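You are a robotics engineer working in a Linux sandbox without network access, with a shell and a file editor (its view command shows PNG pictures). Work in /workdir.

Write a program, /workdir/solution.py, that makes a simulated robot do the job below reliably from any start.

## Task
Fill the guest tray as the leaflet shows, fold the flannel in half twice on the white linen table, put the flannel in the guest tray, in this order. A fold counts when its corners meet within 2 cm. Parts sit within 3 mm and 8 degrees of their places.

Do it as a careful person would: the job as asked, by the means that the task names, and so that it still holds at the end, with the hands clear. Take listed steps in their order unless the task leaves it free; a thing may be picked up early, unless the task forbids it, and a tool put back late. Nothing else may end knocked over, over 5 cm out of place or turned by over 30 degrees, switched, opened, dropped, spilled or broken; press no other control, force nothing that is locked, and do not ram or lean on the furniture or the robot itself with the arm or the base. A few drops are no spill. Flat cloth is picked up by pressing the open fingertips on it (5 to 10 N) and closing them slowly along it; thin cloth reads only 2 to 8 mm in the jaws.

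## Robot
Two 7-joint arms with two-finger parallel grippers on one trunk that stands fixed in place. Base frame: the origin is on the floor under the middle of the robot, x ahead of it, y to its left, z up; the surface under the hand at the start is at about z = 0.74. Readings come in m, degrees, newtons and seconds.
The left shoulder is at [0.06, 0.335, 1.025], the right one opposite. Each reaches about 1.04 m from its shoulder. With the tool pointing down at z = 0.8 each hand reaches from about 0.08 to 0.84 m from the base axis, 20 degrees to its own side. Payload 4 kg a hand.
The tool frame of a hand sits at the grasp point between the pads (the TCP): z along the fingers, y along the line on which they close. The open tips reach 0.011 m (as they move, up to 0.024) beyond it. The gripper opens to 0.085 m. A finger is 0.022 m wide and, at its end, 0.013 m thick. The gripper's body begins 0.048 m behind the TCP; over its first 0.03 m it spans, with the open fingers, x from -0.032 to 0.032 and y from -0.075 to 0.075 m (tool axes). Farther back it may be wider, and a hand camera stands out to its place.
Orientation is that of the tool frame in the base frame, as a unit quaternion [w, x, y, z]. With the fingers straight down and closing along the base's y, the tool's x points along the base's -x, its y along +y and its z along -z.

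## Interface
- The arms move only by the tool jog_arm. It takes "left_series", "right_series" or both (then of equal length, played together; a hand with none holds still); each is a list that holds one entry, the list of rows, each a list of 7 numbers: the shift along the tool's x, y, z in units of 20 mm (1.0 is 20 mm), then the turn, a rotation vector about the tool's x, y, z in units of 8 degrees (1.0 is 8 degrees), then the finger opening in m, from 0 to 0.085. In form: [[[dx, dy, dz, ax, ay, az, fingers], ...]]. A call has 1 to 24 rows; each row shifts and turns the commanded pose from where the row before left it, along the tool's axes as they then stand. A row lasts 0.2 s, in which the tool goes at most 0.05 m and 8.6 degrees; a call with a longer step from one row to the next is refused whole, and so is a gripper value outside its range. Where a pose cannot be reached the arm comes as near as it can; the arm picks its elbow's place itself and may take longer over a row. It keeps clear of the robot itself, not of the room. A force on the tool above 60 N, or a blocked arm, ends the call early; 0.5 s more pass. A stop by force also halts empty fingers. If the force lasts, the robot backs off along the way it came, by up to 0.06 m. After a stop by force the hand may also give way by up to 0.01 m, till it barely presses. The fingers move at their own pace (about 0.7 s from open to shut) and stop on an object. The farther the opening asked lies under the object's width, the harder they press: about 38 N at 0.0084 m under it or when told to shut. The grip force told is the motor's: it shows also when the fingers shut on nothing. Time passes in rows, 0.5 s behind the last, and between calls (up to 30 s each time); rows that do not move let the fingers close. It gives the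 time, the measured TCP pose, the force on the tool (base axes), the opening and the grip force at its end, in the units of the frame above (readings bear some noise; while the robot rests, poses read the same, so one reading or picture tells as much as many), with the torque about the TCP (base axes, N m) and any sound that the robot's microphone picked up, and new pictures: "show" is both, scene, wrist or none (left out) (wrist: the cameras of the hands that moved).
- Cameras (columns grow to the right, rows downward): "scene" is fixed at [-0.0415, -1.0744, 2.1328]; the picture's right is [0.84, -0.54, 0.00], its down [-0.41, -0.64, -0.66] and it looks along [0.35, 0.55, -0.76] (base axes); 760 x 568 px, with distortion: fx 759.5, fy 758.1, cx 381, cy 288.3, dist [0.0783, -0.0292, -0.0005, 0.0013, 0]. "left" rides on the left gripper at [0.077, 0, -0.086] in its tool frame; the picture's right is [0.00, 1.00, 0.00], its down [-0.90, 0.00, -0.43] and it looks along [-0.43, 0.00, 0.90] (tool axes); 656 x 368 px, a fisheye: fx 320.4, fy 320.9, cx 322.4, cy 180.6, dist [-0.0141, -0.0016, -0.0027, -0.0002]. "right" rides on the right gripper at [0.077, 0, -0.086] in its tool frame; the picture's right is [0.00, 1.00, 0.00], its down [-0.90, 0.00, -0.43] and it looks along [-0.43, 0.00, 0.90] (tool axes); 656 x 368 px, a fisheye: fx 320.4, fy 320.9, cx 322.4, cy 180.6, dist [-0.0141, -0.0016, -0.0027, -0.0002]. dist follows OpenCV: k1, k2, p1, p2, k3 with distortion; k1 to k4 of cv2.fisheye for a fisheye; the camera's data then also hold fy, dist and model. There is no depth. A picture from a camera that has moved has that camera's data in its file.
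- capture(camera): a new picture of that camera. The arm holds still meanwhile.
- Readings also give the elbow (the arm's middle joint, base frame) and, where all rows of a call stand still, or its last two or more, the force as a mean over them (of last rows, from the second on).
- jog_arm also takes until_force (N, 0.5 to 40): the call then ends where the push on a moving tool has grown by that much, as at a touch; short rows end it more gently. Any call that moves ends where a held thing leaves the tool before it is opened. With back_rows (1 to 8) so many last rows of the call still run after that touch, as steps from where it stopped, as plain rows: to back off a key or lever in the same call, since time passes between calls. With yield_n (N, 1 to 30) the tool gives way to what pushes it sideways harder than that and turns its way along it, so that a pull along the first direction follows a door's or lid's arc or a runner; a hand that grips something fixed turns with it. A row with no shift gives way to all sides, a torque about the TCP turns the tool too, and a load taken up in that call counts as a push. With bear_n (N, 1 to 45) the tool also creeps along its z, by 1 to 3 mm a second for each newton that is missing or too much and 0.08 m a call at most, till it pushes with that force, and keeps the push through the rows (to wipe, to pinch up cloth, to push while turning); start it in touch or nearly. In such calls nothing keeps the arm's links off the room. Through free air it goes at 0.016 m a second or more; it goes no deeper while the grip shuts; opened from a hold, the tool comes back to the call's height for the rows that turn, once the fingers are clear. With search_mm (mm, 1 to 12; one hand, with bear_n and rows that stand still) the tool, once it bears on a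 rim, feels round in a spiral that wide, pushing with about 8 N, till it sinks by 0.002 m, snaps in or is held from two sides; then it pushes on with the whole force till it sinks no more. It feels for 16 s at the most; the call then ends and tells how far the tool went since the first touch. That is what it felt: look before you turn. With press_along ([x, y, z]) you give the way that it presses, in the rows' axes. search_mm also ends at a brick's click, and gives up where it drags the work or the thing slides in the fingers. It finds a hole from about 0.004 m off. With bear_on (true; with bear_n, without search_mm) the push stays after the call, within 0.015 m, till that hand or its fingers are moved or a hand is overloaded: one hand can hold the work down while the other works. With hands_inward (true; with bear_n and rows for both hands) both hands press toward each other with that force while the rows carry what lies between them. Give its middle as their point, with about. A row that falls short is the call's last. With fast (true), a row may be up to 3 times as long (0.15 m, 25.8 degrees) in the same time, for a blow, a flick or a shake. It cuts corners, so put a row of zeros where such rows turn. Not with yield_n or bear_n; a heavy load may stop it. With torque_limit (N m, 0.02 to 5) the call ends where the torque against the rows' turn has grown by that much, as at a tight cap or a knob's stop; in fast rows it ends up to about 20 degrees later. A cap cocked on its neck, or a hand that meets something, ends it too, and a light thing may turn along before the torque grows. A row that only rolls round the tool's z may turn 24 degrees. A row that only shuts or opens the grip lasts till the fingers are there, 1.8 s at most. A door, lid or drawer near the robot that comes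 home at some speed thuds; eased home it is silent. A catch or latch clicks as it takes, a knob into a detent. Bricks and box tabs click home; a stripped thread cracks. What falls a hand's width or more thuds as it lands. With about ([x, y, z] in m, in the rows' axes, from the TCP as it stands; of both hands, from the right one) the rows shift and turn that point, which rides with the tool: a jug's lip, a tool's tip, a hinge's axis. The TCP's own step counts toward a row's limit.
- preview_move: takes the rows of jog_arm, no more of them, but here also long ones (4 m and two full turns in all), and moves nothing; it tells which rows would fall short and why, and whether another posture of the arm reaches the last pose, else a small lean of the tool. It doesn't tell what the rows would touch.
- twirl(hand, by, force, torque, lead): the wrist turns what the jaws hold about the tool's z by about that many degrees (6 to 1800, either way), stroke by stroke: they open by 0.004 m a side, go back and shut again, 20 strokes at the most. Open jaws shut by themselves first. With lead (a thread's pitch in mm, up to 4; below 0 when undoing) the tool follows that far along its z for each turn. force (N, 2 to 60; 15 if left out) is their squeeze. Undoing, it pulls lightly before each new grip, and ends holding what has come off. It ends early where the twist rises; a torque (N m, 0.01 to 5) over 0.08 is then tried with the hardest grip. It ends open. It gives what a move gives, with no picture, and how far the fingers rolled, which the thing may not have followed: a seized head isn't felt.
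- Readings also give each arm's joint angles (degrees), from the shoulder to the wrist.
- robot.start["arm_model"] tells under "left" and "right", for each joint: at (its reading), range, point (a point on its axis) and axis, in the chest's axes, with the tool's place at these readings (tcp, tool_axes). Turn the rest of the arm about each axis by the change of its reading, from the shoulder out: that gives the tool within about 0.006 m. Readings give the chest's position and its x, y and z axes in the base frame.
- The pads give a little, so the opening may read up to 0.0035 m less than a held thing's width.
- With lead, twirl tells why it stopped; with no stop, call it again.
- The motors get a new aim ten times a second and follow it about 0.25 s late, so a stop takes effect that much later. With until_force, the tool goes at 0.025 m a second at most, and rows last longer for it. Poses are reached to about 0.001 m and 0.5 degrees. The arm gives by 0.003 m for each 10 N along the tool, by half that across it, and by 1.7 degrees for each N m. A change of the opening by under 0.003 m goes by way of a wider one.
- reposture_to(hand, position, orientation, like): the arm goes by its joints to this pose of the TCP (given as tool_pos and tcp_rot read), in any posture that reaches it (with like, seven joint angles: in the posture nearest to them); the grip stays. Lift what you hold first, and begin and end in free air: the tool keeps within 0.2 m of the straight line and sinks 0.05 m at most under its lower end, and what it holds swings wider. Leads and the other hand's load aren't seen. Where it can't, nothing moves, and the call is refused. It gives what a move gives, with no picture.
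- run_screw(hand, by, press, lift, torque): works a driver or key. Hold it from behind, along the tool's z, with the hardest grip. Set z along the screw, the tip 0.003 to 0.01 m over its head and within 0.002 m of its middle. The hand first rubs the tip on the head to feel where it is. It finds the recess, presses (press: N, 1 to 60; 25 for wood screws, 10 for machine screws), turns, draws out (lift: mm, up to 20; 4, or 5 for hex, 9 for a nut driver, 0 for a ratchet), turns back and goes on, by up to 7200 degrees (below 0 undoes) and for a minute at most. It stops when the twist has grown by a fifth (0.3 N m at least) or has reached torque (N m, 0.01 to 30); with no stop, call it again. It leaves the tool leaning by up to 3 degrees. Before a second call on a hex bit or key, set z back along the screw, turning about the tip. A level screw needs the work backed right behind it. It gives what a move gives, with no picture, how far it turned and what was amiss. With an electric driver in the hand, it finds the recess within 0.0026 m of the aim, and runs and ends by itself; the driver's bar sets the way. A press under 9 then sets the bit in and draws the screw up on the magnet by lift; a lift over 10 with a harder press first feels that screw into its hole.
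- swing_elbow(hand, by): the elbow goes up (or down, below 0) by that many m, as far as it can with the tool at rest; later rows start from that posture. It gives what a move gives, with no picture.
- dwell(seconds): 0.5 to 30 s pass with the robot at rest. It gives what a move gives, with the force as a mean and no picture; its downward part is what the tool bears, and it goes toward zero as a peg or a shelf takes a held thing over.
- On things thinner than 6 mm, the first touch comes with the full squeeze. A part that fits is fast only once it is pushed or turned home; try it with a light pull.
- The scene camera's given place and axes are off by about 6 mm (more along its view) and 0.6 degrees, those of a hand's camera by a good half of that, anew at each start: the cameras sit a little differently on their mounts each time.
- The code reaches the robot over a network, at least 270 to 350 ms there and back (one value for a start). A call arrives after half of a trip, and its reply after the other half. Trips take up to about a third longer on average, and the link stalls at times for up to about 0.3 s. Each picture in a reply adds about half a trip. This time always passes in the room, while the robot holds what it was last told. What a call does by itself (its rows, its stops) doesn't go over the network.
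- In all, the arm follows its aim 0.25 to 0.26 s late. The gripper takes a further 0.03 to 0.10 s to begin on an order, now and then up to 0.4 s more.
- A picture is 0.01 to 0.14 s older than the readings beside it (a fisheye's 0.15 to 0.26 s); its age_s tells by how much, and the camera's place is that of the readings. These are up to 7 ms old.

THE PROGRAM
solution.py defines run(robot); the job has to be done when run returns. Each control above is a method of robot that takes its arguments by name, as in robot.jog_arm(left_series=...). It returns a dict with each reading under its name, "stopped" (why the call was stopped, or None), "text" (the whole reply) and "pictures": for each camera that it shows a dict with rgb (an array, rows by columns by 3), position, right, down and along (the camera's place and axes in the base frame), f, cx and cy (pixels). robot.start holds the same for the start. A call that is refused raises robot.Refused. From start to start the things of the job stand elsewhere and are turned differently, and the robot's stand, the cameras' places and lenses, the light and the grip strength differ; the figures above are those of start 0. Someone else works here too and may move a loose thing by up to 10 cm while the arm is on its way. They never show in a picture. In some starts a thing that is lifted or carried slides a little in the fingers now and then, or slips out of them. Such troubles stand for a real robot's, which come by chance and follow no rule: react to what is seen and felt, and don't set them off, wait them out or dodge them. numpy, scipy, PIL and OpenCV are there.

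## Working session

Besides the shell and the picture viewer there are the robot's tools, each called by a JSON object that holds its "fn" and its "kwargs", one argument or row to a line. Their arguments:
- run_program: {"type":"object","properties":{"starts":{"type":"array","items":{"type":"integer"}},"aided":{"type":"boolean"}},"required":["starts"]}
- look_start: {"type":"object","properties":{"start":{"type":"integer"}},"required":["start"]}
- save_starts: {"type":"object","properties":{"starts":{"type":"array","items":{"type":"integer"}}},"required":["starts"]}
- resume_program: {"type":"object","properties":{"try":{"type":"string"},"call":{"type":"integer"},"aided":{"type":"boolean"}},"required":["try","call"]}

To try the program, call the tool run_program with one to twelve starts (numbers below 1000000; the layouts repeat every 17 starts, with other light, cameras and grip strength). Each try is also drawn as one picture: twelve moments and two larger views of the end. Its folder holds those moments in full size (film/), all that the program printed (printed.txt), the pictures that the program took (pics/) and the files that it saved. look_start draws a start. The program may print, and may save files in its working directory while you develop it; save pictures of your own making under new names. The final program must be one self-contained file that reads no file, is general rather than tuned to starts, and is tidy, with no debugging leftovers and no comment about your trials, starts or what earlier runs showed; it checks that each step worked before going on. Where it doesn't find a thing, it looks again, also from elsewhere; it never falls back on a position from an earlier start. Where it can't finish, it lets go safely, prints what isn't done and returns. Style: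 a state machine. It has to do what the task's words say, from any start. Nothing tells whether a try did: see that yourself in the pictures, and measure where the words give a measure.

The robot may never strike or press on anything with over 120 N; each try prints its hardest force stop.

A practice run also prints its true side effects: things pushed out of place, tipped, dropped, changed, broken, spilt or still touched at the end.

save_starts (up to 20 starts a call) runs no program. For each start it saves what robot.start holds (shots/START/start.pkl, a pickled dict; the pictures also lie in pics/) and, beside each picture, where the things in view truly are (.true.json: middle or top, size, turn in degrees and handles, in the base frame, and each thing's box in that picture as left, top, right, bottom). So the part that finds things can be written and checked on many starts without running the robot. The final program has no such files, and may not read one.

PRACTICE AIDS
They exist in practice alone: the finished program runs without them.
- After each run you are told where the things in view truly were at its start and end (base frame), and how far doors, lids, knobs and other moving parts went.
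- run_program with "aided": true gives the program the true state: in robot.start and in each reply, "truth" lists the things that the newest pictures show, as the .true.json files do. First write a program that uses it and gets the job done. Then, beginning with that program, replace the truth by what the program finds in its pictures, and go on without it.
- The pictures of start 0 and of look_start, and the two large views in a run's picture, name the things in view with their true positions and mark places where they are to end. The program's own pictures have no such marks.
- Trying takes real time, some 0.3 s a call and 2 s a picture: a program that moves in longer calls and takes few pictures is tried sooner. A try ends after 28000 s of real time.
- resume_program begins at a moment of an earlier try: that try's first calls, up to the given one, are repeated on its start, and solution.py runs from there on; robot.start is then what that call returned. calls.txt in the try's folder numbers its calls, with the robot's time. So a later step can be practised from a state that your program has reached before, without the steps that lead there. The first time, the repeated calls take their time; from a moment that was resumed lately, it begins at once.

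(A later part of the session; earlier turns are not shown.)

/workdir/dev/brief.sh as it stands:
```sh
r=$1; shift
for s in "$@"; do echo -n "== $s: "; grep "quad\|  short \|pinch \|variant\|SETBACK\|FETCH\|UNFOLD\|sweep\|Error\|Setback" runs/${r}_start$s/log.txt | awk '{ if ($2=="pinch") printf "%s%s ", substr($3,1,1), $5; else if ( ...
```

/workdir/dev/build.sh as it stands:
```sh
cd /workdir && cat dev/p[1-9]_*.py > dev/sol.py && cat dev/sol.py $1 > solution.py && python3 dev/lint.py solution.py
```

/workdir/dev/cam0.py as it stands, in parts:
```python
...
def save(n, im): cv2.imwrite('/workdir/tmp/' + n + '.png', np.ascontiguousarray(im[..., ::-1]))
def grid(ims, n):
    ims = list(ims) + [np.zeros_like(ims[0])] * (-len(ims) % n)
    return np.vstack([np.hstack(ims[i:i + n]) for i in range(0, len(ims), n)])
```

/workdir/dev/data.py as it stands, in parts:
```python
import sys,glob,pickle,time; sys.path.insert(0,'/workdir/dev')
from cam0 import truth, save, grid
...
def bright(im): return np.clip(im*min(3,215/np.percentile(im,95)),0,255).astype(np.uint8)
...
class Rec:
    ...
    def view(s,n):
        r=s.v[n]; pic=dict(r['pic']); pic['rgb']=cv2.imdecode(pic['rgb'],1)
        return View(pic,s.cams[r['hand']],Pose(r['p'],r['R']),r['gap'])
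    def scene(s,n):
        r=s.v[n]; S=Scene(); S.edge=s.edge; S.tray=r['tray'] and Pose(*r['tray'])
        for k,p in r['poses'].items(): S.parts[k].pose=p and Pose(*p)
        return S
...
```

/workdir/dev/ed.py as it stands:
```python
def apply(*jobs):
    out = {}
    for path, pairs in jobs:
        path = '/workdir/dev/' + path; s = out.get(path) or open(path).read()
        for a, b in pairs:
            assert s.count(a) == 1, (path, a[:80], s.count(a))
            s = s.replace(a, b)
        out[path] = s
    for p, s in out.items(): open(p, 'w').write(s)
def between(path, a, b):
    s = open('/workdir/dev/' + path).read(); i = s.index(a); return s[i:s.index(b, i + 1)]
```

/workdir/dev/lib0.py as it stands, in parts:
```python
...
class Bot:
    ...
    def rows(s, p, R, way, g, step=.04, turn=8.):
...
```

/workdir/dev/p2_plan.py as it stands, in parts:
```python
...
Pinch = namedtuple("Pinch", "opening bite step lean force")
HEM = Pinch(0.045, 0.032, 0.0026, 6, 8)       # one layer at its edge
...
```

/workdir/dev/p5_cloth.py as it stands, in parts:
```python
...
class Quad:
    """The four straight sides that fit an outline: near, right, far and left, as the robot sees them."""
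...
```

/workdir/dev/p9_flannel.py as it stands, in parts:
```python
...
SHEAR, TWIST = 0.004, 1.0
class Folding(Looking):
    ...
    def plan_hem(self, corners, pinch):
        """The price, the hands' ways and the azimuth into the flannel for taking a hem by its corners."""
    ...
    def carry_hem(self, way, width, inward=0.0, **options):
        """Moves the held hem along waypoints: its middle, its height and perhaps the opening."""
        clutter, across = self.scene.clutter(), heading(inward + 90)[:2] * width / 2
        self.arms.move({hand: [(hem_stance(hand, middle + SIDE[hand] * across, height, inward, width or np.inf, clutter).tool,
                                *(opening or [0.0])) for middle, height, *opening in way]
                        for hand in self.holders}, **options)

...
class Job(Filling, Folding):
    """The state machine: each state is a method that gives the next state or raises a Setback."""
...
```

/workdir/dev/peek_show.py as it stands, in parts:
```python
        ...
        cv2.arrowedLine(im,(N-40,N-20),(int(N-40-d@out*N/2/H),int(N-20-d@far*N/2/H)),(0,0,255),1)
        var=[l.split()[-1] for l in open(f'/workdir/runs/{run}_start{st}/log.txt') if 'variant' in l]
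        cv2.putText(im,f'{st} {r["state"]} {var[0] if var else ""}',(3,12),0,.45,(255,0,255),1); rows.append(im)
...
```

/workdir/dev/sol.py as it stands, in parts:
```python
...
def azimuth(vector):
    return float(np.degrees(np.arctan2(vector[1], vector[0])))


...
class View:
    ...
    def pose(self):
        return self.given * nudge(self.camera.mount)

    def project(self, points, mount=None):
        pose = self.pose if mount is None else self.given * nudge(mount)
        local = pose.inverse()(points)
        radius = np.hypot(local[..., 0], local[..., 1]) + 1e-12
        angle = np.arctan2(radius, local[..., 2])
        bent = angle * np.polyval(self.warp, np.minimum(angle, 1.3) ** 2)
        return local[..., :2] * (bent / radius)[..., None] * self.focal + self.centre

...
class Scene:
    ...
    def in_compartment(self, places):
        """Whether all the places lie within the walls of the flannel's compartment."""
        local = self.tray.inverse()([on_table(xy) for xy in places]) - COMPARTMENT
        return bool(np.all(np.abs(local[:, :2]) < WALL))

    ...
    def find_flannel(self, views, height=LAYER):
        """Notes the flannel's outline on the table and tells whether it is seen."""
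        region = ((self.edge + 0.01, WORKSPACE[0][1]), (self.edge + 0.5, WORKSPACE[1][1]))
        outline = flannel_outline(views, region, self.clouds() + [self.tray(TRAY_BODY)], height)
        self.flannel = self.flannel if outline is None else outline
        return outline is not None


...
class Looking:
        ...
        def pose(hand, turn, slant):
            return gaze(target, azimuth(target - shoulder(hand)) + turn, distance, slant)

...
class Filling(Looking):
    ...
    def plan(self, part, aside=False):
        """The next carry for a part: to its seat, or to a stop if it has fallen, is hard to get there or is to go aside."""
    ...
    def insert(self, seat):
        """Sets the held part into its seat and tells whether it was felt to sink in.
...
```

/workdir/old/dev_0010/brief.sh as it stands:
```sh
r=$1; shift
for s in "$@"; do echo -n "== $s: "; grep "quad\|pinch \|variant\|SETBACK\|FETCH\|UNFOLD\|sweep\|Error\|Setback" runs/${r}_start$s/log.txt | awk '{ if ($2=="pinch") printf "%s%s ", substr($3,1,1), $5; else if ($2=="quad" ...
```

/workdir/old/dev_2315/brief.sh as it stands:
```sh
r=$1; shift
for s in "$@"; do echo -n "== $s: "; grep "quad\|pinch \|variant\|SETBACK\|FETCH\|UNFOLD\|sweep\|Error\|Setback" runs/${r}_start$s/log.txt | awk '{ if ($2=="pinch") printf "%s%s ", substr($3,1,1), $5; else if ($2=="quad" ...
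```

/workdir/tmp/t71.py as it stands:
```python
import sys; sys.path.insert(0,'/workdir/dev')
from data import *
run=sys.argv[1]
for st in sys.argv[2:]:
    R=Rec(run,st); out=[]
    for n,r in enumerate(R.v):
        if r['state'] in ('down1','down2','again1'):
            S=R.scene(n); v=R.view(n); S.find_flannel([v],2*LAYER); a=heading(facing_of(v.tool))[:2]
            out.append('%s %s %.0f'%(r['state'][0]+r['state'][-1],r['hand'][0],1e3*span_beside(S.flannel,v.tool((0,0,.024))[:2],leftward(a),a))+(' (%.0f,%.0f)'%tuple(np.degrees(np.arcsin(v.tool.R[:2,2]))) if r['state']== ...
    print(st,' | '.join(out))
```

```bash
cd /workdir; S="146 147 148 150 153 157 158 161 163 164 165 167"; sh dev/brief.sh 058 $S; cat > dev/zoom_show.py <<'E'
import sys; sys.path.insert(0,'/workdir/dev')
from data import *
# usage: zoom_show.py RUN ncols tags starts... : raw pictures enlarged round the open corner; the bar is 20 mm there
run=sys.argv[1]; nc=int(sys.argv[2]); tags=sys.argv[3].split(','); N=1400//nc; rows=[]
for st in sys.argv[4:]:
    R=Rec(run,st)
    for n,r in enumerate(R.v):
        if r['state'] not in tags or 'corner' not in r: continue
        c,out=map(np.array,r['corner']); v=R.view(n); c=c-np.r_[.012*out+[.012,0],0]; k=v.focal[0]/np.linalg.norm(c-v.pose.p); h=.036*k; p=v.project(c)
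        im=cv2.warpAffine(bright(v.rgb),np.array([[N/2/h,0,N/2-p[0]*N/2/h],[0,N/2/h,N/2-p[1]*N/2/h]]),(N,N),flags=cv2.INTER_CUBIC).astype(np.float32)
        im=np.clip(im+1.2*(im-cv2.GaussianBlur(im,(0,0),5)),0,255).astype(np.uint8); cv2.line(im,(5,N-4),(5+int(N*20/72),N-4),(0,0,255),2)
        var=[l.split()[-1] for l in open(f'/workdir/runs/{run}_start{st}/log.txt') if 'variant' in l]
        cv2.putText(im,f'{st} {r["state"]} {var[0] if var else ""} {np.degrees(np.arccos(-v.pose.R[2,2])):.0f}',(3,12),0,.45,(255,0,255),1); rows.append(im)
save('a',grid(rows,nc))
E
python3 dev/zoom_show.py 058 8 table,low,tray,lowtray $S
```

```text
== 146: variant H0     | q0(a0.43 r20) r4.6 l6.5 q0(a0.96 r8) l4.5 r4.0 q1(265 136 266 129 r7) l8.5 q2(135 135 151 138 r4) l61.0 q2(135 134 151 140 r4) l9.6 q2(138 137 152 141 r4) 
== 147: variant H1     | q0(a0.45 r20) r4.8 l8.0 q0(a0.97 r4) l4.4 r3.8 q1(269 137 256 128 r11) l9.0 q2(137 134 136 136 r4) l60.7 q2(136 135 138 137 r3) r11.9 q2(138 135 139 139 r3) 
== 148: variant H0     | q0(a0.44 r22) r4.9 l4.5 q0(a0.97 r5) l4.0 r4.1 q1(265 136 267 127 r10) l7.8 q2(131 134 148 133 r4) l60.2 q2(132 133 148 136 r4) l8.9 q2(135 135 149 137 r3) 
== 150: variant H1     | q0(a0.46 r25) r5.0 l1.9 q0(a0.97 r8) l4.1 r3.7 q1(265 134 265 131 r8) l8.2 q2(137 135 150 137 r5) l60.5 q2(136 135 151 136 r4) l10.0 q2(139 137 148 138 r3) 
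== 153: variant H0     | q0(a0.45 r17) r4.1 l7.9 q0(a0.98 r5) l4.0 r3.6 q1(266 136 269 130 r9) l8.5 q2(132 132 147 135 r4) l60.3 q2(131 132 150 136 r4) l9.1 q2(134 135 150 140 r4) 
== 157: variant H1     | q0(a0.46 r22) r4.7 l3.2 q0(a0.94 r8) r4.1 l4.2 q0(a0.98 r5) l3.5 r4.2 q1(266 134 271 129 r7) l9.1 q2(141 138 144 132 r2) l60.6 q2(141 137 145 134 r3) r11.7 q2(144 138 149 136 r6) 
== 158: variant H1     | q0(a0.43 r17) r4.4 l6.3 q0(a0.96 r4) l4.5 r3.6 q1(267 135 270 127 r16) l8.4 q2(135 131 139 138 r6) l60.8 q2(134 130 140 139 r6) l10.9 q2(132 130 148 143 r13) 
== 161: variant H1     | q0(a0.45 r22) r4.3 l7.0 q0(a0.97 r9) l3.8 r5.6 q1(267 133 265 129 r6) l8.8 q2(139 139 150 136 r3) l60.6 q2(138 137 151 136 r3) r12.1 q2(142 139 152 138 r4) 
== 163: variant H1     | q0(a0.43 r20) r4.3 l3.4 q0(a0.98 r6) l4.4 r3.6 q1(267 138 264 124 r11) l8.5 q2(130 136 142 134 r3) l60.3 q2(130 135 141 135 r3) l17.2 q2(136 135 141 139 r4) 
== 164: variant H0     | q0(a0.46 r18) r4.5 l6.6 q0(a0.97 r4) l5.0 r4.4 q1(266 136 264 125 r10) l8.0 q2(130 134 146 133 r5) l60.6 q2(130 134 146 133 r4) r9.9 q2(133 132 142 139 r4) 
== 165: variant H0     | q0(a0.44 r25) r4.4 l6.9 q0(a0.95 r10) l4.6 r4.6 q1(267 133 260 130 r5) l8.9 q2(132 131 149 139 r4) l60.2 q2(133 131 149 139 r5) l10.1 q2(135 134 151 141 r3) 
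== 167: variant H0     | q0(a0.46 r25) r5.9 l3.9 q0(a0.97 r7) l4.1 r4.3 q1(264 135 265 128 r12) l8.0 q2(132 134 143 134 r4) l60.5 q2(131 134 144 136 r4) l9.6 q2(134 132 142 140 r4) 
```

View /workdir/tmp/a.png

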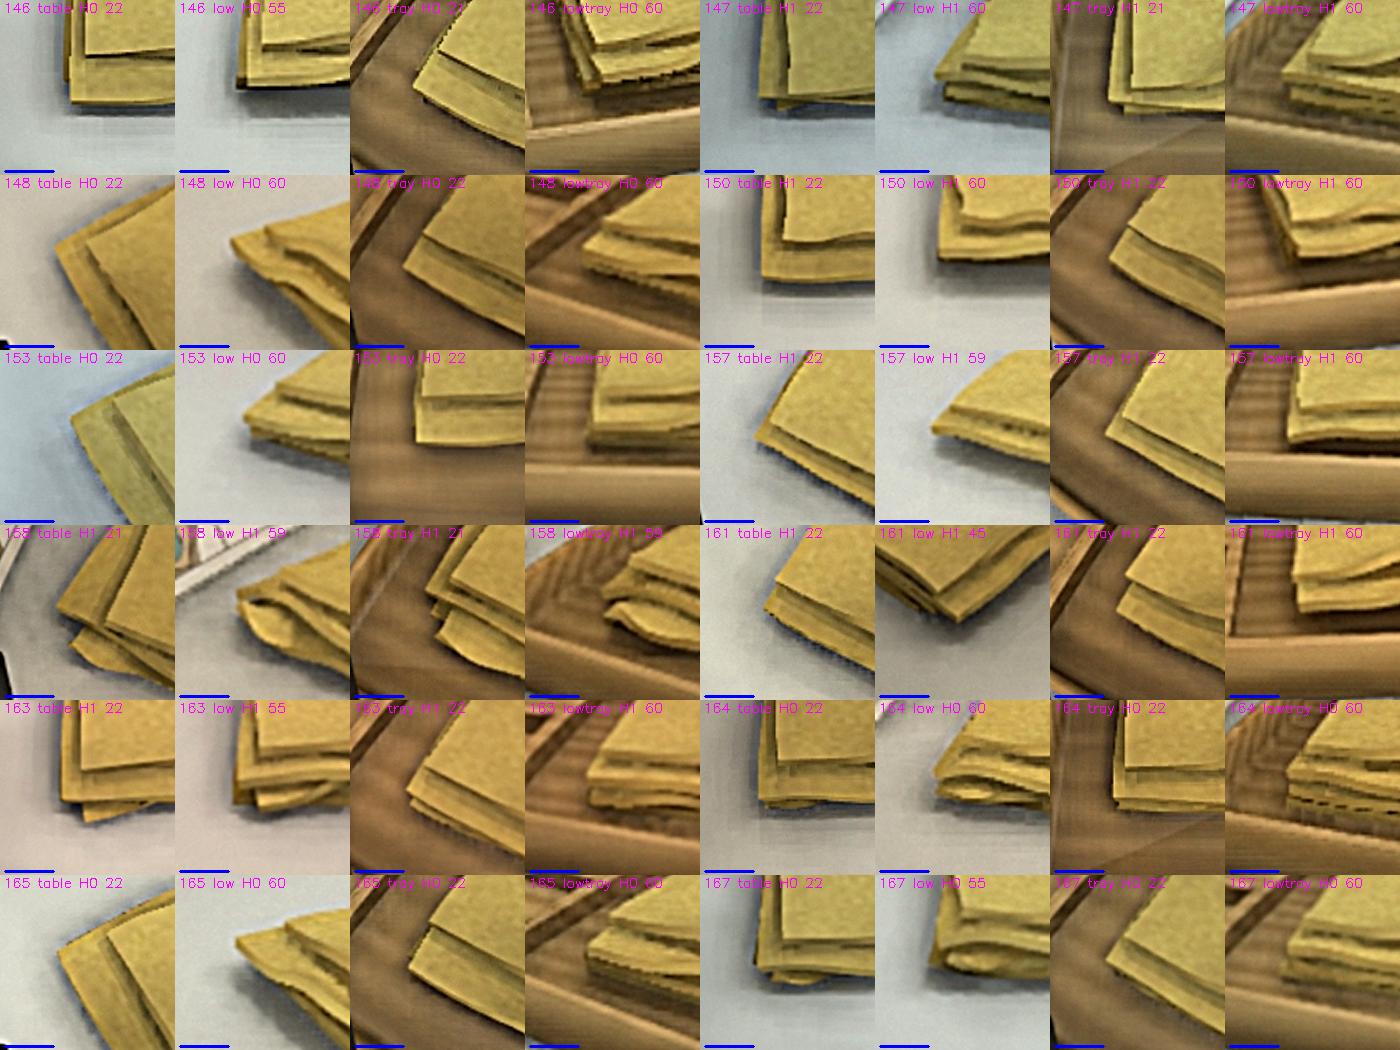

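```bash
cd /workdir; H0="146 148 153 164 165 167"; H1="147 150 157 158 161 163"; python3 dev/peek_show.py 058 6 table,tray $H0 $H1; cp tmp/a.png tmp/b.png; python3 dev/fold1_show.py 058 4 $H0 $H1;  python3 dev/t71.py 2>/dev/null; cp tmp/t71.py dev/spans.py
```

```text
(no output)
```

View /workdir/tmp/b.png

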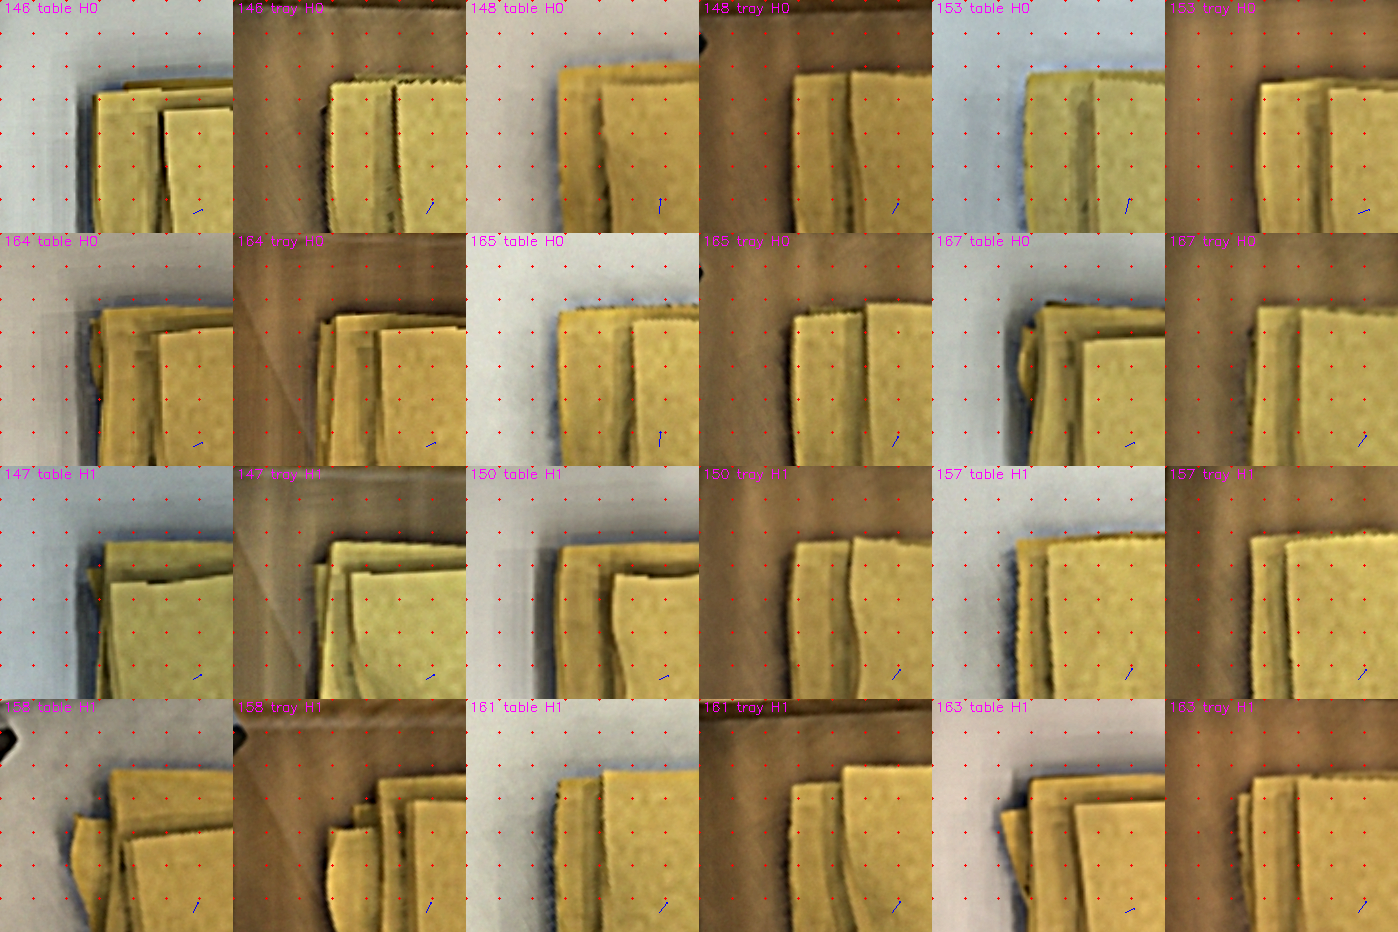

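View /workdir/tmp/a.png

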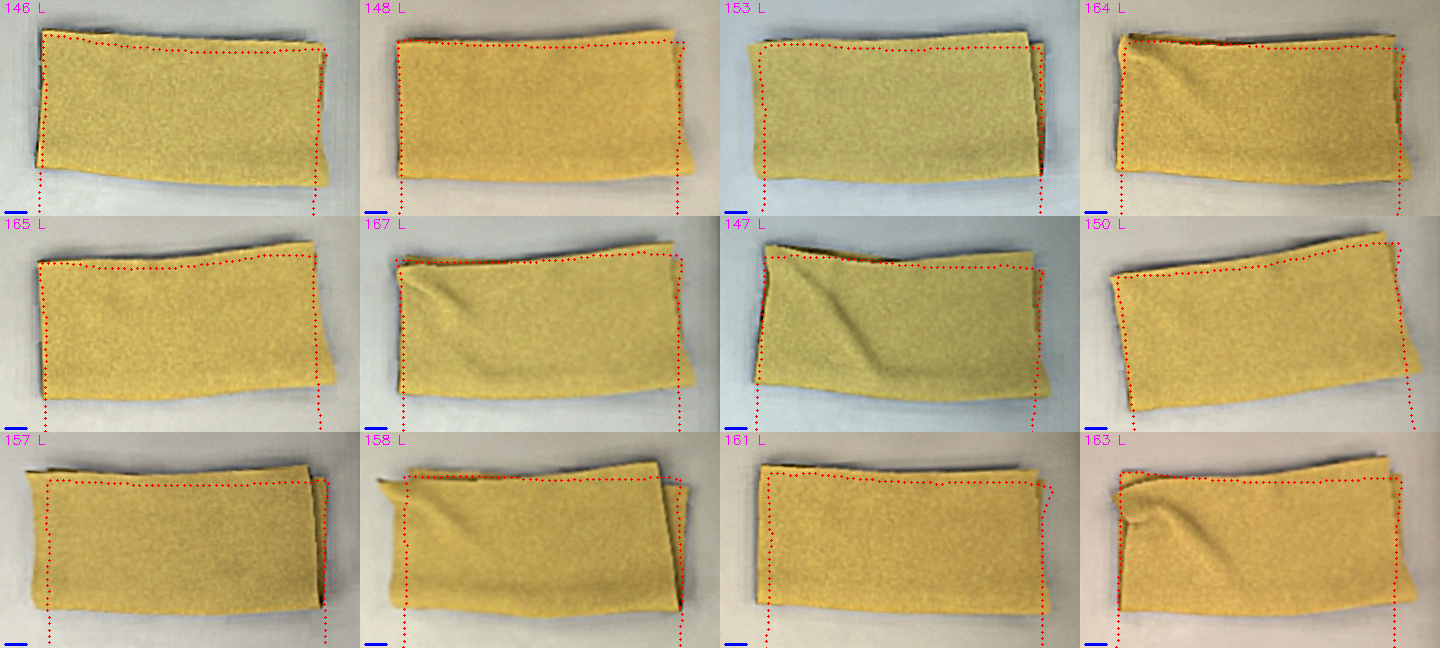

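```bash
cd /workdir
cat > tmp/e1.py <<'E'
import sys; sys.path.insert(0,'/workdir/dev')
from ed import *
apply(('p9_flannel.py',[(between('p9_flannel.py','# The first fold\'s arc','# Ways for one hand'),'''# The first fold's arc (share of the way, height), and how much shorter its way is than the flannel is long.
ONTO_HEM = ((0.08, 0.036), (0.25, 0.07), (0.5, 0.085), (0.75, 0.072), (0.9, 0.044))
HEM_LOSS = 0.058
'''),
(between('p9_flannel.py','# In the second fold the inner','\n\nclass Folding'),'''# In the second fold the inner layer comes out longer than the outer one.  To share that out between both
# ends of the strip, the first fold lays its hem this far away from the tray.
SHEAR = 0.008
'''),
('''        inward = azimuth(ahead) + side * TWIST
''','''        inward = azimuth(ahead)
'''),
('quad, folds, spreads, holders, hanging, stowed = None, 0, 0, (), False, False','quad, folds, spreads, refolds, holders, hanging, stowed = None, 0, 0, 0, (), False, False'),
('''        if not self.quad.shows(self.folds):
''','''        inside = self.folds == 2 and self.scene.in_compartment(self.scene.flannel)
        if not self.quad.shows(self.folds, 0.004 * inside + 0.002 * min(self.refolds, 3)):
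'''),
('''        if self.scene.in_compartment(self.scene.flannel):
''','''        if inside:
'''),
('''        self.folds = 0
        self.carry_hem([(middle, 0.03)''','''        self.folds, self.refolds = 0, self.refolds + bool(self.folds)
        self.carry_hem([(middle, 0.03)'''),
('''        price, ways, inward = self.plan_hem(nearest_hem(self.scene.flannel), pinch)
        if not np.isfinite(price):
''','''        plans = [(doubt, *self.plan_hem(corners, pinch)) for doubt, corners in likely_hems(self.scene.flannel)]
        _, price, ways, inward = min(plans, key=lambda plan: plan[0] + plan[1] / 10)
        if not np.isfinite(price):
''')]),
('p5_cloth.py',[(between('p5_cloth.py','OUTLINES = ','HEM_INSET'),'''OUTLINES = [((0.263, 0.263, 0.263, 0.263), 0.011, 0.012),
            ((0.265, 0.131, 0.265, 0.131), (0.013, 0.01, 0.013, 0.01), 0.014),
            ((0.137, 0.136, 0.142, 0.136), 0.012, 0.011)]
'''),
('''def nearest_hem(outline):
    """The corners (right and left) at the ends of the stretch that looks most like a hem facing the robot."""''','''def likely_hems(outline):
    """The stretches that look most like a hem facing the robot: how doubtful each is, and its corners."""'''),
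('def price(right, left):','def doubt(right, left):'),
('''    right, left = min(permutations(corners, 2), key=lambda pair: price(*pair))
    return {"right": outline[right], "left": outline[left]}
''','''    hems = [(doubt(right, left), {"right": outline[right], "left": outline[left]}) for right, left in permutations(corners, 2)]
    return sorted(hems, key=first_of)[:3]
'''),
('def shows(self, folds):','def shows(self, folds, leeway=0.0):'),
('np.abs(self.sides - sides) < play) and self.raggedness < raggedness)','np.abs(self.sides - sides) - leeway < play) and self.raggedness - leeway < raggedness)')]),
('p2_plan.py',[('PLEAT = Pinch(0.03, 0.05, 0.0, 0, 6)          #','PLEAT = Pinch(0.036, 0.05, 0.0, 0, 7)         #'),
('Pinch(0.04, 0.06, 0.0, 0, 8)','Pinch(0.042, 0.06, 0.0, 0, 8)')]))
E
python3 tmp/e1.py; sh dev/build.sh; cat > tmp/t72.py <<'E'
import sys; sys.path.insert(0,'/workdir/dev')
from data import *
# first hem choice: does the reach-aware choice differ from the best by shape?
for run in ('052','058'):
  for d in sorted(glob.glob(f'/workdir/runs/{run}_*')):
    st=d.split('start')[1]
    try: R=Rec(run,st)
    except Exception: continue
    ns=[n for n,r in enumerate(R.v) if r['state']=='assess' and r['hand']=='left' and r['folds']==0]
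    for n in ns[:3]:
        S=R.scene(n)
        if R.v[n+1]['hand']!='right' or not S.find_flannel([R.view(n),R.view(n+1)]): continue
        if Quad(S.flannel).shows(0): continue
        j=Job.__new__(Job); j.scene=S; t=time.time()
        print(run,st,n,['%.1f/%.1f'%(d,j.plan_hem(c,HEM)[0]) for d,c in likely_hems(S.flannel)],'%.1fs'%(time.time()-t))
E
python3 tmp/t72.py
```

```text
052 19 35 ['6.5/1.4', '9.0/1.2', '9.7/2.6'] 0.0s
052 20 38 ['6.9/1.6', '7.7/1.3', '10.7/inf'] 0.0s
052 22 35 ['7.0/0.8', '9.9/3.2', '10.5/inf'] 0.1s
052 23 38 ['6.4/0.9', '8.6/0.8', '9.3/1.8'] 0.1s
052 23 46 ['8.9/2.3', '9.8/inf', '9.8/inf'] 0.0s
052 25 38 ['6.4/0.1', '9.2/2.2', '10.3/2.9'] 0.0s
052 26 38 ['6.4/1.3', '6.4/1.3', '9.3/2.1'] 0.0s
052 26 46 ['5.6/1.8', '9.1/inf', '9.8/inf'] 0.0s
052 30 38 ['6.7/0.8', '9.9/2.5', '11.0/1.3'] 0.0s
052 30 40 ['9.0/inf', '9.3/inf', '10.7/inf'] 0.0s
052 30 42 ['8.9/inf', '10.0/inf', '10.3/inf'] 0.0s
052 32 55 ['6.4/0.9', '9.2/1.6', '9.6/1.4'] 0.0s
052 33 38 ['6.3/2.0', '6.4/2.0', '9.0/inf'] 0.0s
058 146 11 ['6.6/1.0', '9.8/1.5', '10.0/3.2'] 0.1s
058 147 11 ['6.1/0.7', '9.3/1.6', '9.3/1.5'] 0.1s
058 148 11 ['6.6/1.4', '9.5/2.2', '10.0/2.6'] 0.0s
058 150 11 ['6.3/0.6', '8.8/0.5', '9.0/0.7'] 0.0s
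058 153 11 ['5.8/0.5', '9.4/1.2', '9.9/2.1'] 0.0s
058 157 11 ['6.5/0.5', '9.6/1.3', '9.6/1.1'] 0.0s
058 157 13 ['5.4/0.8', '8.2/inf', '8.3/0.7'] 0.0s
058 158 11 ['6.9/0.8', '9.7/1.4', '9.8/1.6'] 0.0s
058 161 11 ['6.5/0.1', '9.2/2.2', '10.0/0.9'] 0.0s
058 163 11 ['6.7/1.0', '10.0/3.3', '10.1/2.1'] 0.0s
058 164 11 ['6.1/0.7', '9.3/1.5', '9.5/1.5'] 0.0s
058 165 11 ['6.5/1.4', '6.6/1.4', '9.7/1.9'] 0.0s
058 167 11 ['6.2/0.6', '8.8/0.5', '9.1/0.7'] 0.1s
```

```bash
cd /workdir && ls && ls dev && wc -l dev/p*.py solution.py && cat dev/x_try.py && cat tmp/exp.py
```

```text
dev
old
pics
runs
shots
solution.py
start0
tmp
brief.sh
build.sh
calls.py
cam0.py
cloth_show.py
corner_show.py
crease_show.py
crop.py
data.py
ed.py
end_show.py
exp_show.py
fit0.py
fold1_show.py
fold2_show.py
lib0.py
lint.py
mock.py
ortho_show.py
p1_geometry.py
p2_plan.py
p3_view.py
p4_fit.py
p5_cloth.py
p6_scene.py
p7_motion.py
p8_job.py
p9_flannel.py
peek_show.py
plog.sh
psum.py
seq_show.py
show.py
snap_show.py
sol.py
spans.py
stage_show.py
t_plan.py
x_cloth.py
x_drop.py
x_log.py
x_resume.py
x_survey.py
x_try.py
zoom_show.py
   234 dev/p1_geometry.py
   313 dev/p2_plan.py
   138 dev/p3_view.py
   207 dev/p4_fit.py
   108 dev/p5_cloth.py
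   169 dev/p6_scene.py
   133 dev/p7_motion.py
   267 dev/p8_job.py
   386 dev/p9_flannel.py
    19 dev/peek_show.py
    28 dev/psum.py
  1955 solution.py
  3957 total
def counter():
    import fcntl
    with open('/workdir/tmp/variant.txt', 'r+') as f:
        fcntl.flock(f, fcntl.LOCK_EX); n = int(f.read()); f.seek(0); f.write(str(n + 1)); return n
def until(job, state, stop, most=14):
    for _ in range(most):
        if state in (stop, State.DONE): break
        try: state = getattr(job, state.name.lower())()
        except Setback as e: job.free_hands(); state = State.ASSESS
    return state is stop
def side_peek(job, target, facing, tag, slants=(35, 45, 55)):
    opts = [(strain(h, gaze(target, facing + t, .2, s)) + abs(t) / 50 + abs(s - 55) / 30, h, facing + t, s) for h in SIDE for t in (-60, -30, 0, 30, 60) for s in slants]
    _, h, f, s = min(opts); job.park(OTHER[h]); CUR['state'] = tag
    try: job.look_from({h: gaze(target, f, .2, s)}); REC[-1]['peek'] = target
    except Setback as e: L(tag, e)
def snap(job, tag, *hands):
    job.arms.follow({h: [job.arms.tool(h)] for h in hands}, look=True); CUR['state'] = tag
    return [job.arms.view(h) for h in hands]
def corner_peek(job, tag, side):
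    cs = job.quad.corners; a, b = sorted((cs[[0, 3]].mean(0), cs[[1, 2]].mean(0)), key=lambda e: e[1] * side); out = unit(b - a); c = max(cs, key=lambda c: c @ (out + [1, 0]))
    z = TRAY_FLOOR * job.scene.over_tray(on_table(job.quad.centre)) + .007
    opts = [(strain(h, g) + abs(t) / 100, h, g) for h in SIDE for t in (-60, -30, 0, 30, 60) for g in [gaze(on_table(c - .035 * out - [.03, 0], z), azimuth(-out) + t, .19, 22)]]
    _, h, g = min(opts, key=first_of); job.park(OTHER[h]); CUR['state'] = tag
    try: job.look_from({h: g}); REC[-1]['corner'] = (on_table(c, z), out)
    except Setback as e: L(tag, e)
def span_beside(outline, point, along, aside):
    """The outline's extent along a direction, a few centimetres to one side of a point; 0 if it isn't there."""
    on, off = np.array([along, aside]) @ (outline - point).T
    on = on[(off > 0.02) & (off < 0.045)]
    if len(on) < 20:
        return 0.0
    middle = (on.min() + on.max()) / 2
    return np.median(on[on >= middle]) - np.median(on[on <= middle])


def low_peek(job, tag, side):
    cs = job.quad.corners; a, b = sorted((cs[[0, 3]].mean(0), cs[[1, 2]].mean(0)), key=lambda e: e[1] * side); out = unit(b - a); c = max(cs, key=lambda c: c @ (out + [1, 0]))
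    z = TRAY_FLOOR * job.scene.over_tray(on_table(job.quad.centre)) + .007
    opts = [(strain(h, g) + abs(t + 30 * side) / 30 + (60 - s) / 8, h, g) for h in SIDE for t in range(-60, 61, 15) for s in (35, 45, 55, 60) for g in [gaze(on_table(c - .02 * out - [.02, 0], z), azimuth(-out) + t, .22 + (s - 35) / 400, s)]]
    p, h, g = min(opts, key=first_of); job.park(OTHER[h]); CUR['state'] = tag
    try:
        if np.isfinite(p): job.look_from({h: g}); REC[-1]['corner'] = (on_table(c, z), out); job.park(h)
    except Setback as e: L(tag, e)
_drop = Job.drop_hem
def drop_hem(self, *a):
    if CUR['state'] == 'fold_once':
        snap(self, 'down1', *SIDE); CUR['state'] = 'fold_once'
    _drop(self, *a)
Job.drop_hem = drop_hem
_move = Arms.move
def move(self, ways, **k):
    j = CUR['job']
    if CUR.get('state') == 'fold_again' and k.get('step') == .02:
        _move(self, {h: w[:-2] for h, w in ways.items()}, **k); snap(j, 'over2', *ways)
        _move(self, {h: w[-2:] for h, w in ways.items()}, **k); snap(j, 'down2', *ways); CUR['state'] = 'fold_again'
    else: _move(self, ways, **k)
Arms.move = move
def dev_run(job):
    global SHEAR, TWIST
    n = counter(); L('variant', 'H%d' % (n % 2)); job.survey()
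    SHEAR, TWIST = [(.004, 1), (.008, 2)][n % 2]
    if not until(job, State.ASSESS, State.FOLD_ONCE, 8): return
    job.fold_once(); job.assess(); side = np.sign(job.quad.centre[1] - job.scene.tray.p[1])
    if job.quad.sides[1::2].max() > .16: return
    job.fold_again(); state = job.assess()
    if job.quad.sides.max() > .175: return
    job.slide(); state = job.assess(); corner_peek(job, 'table', side); low_peek(job, 'low', side)
    if state is State.UNFOLD: return
    until(job, state, State.INSPECT, 7); corner_peek(job, 'tray', side); low_peek(job, 'lowtray', side); job.park('left'); job.park('right')
```

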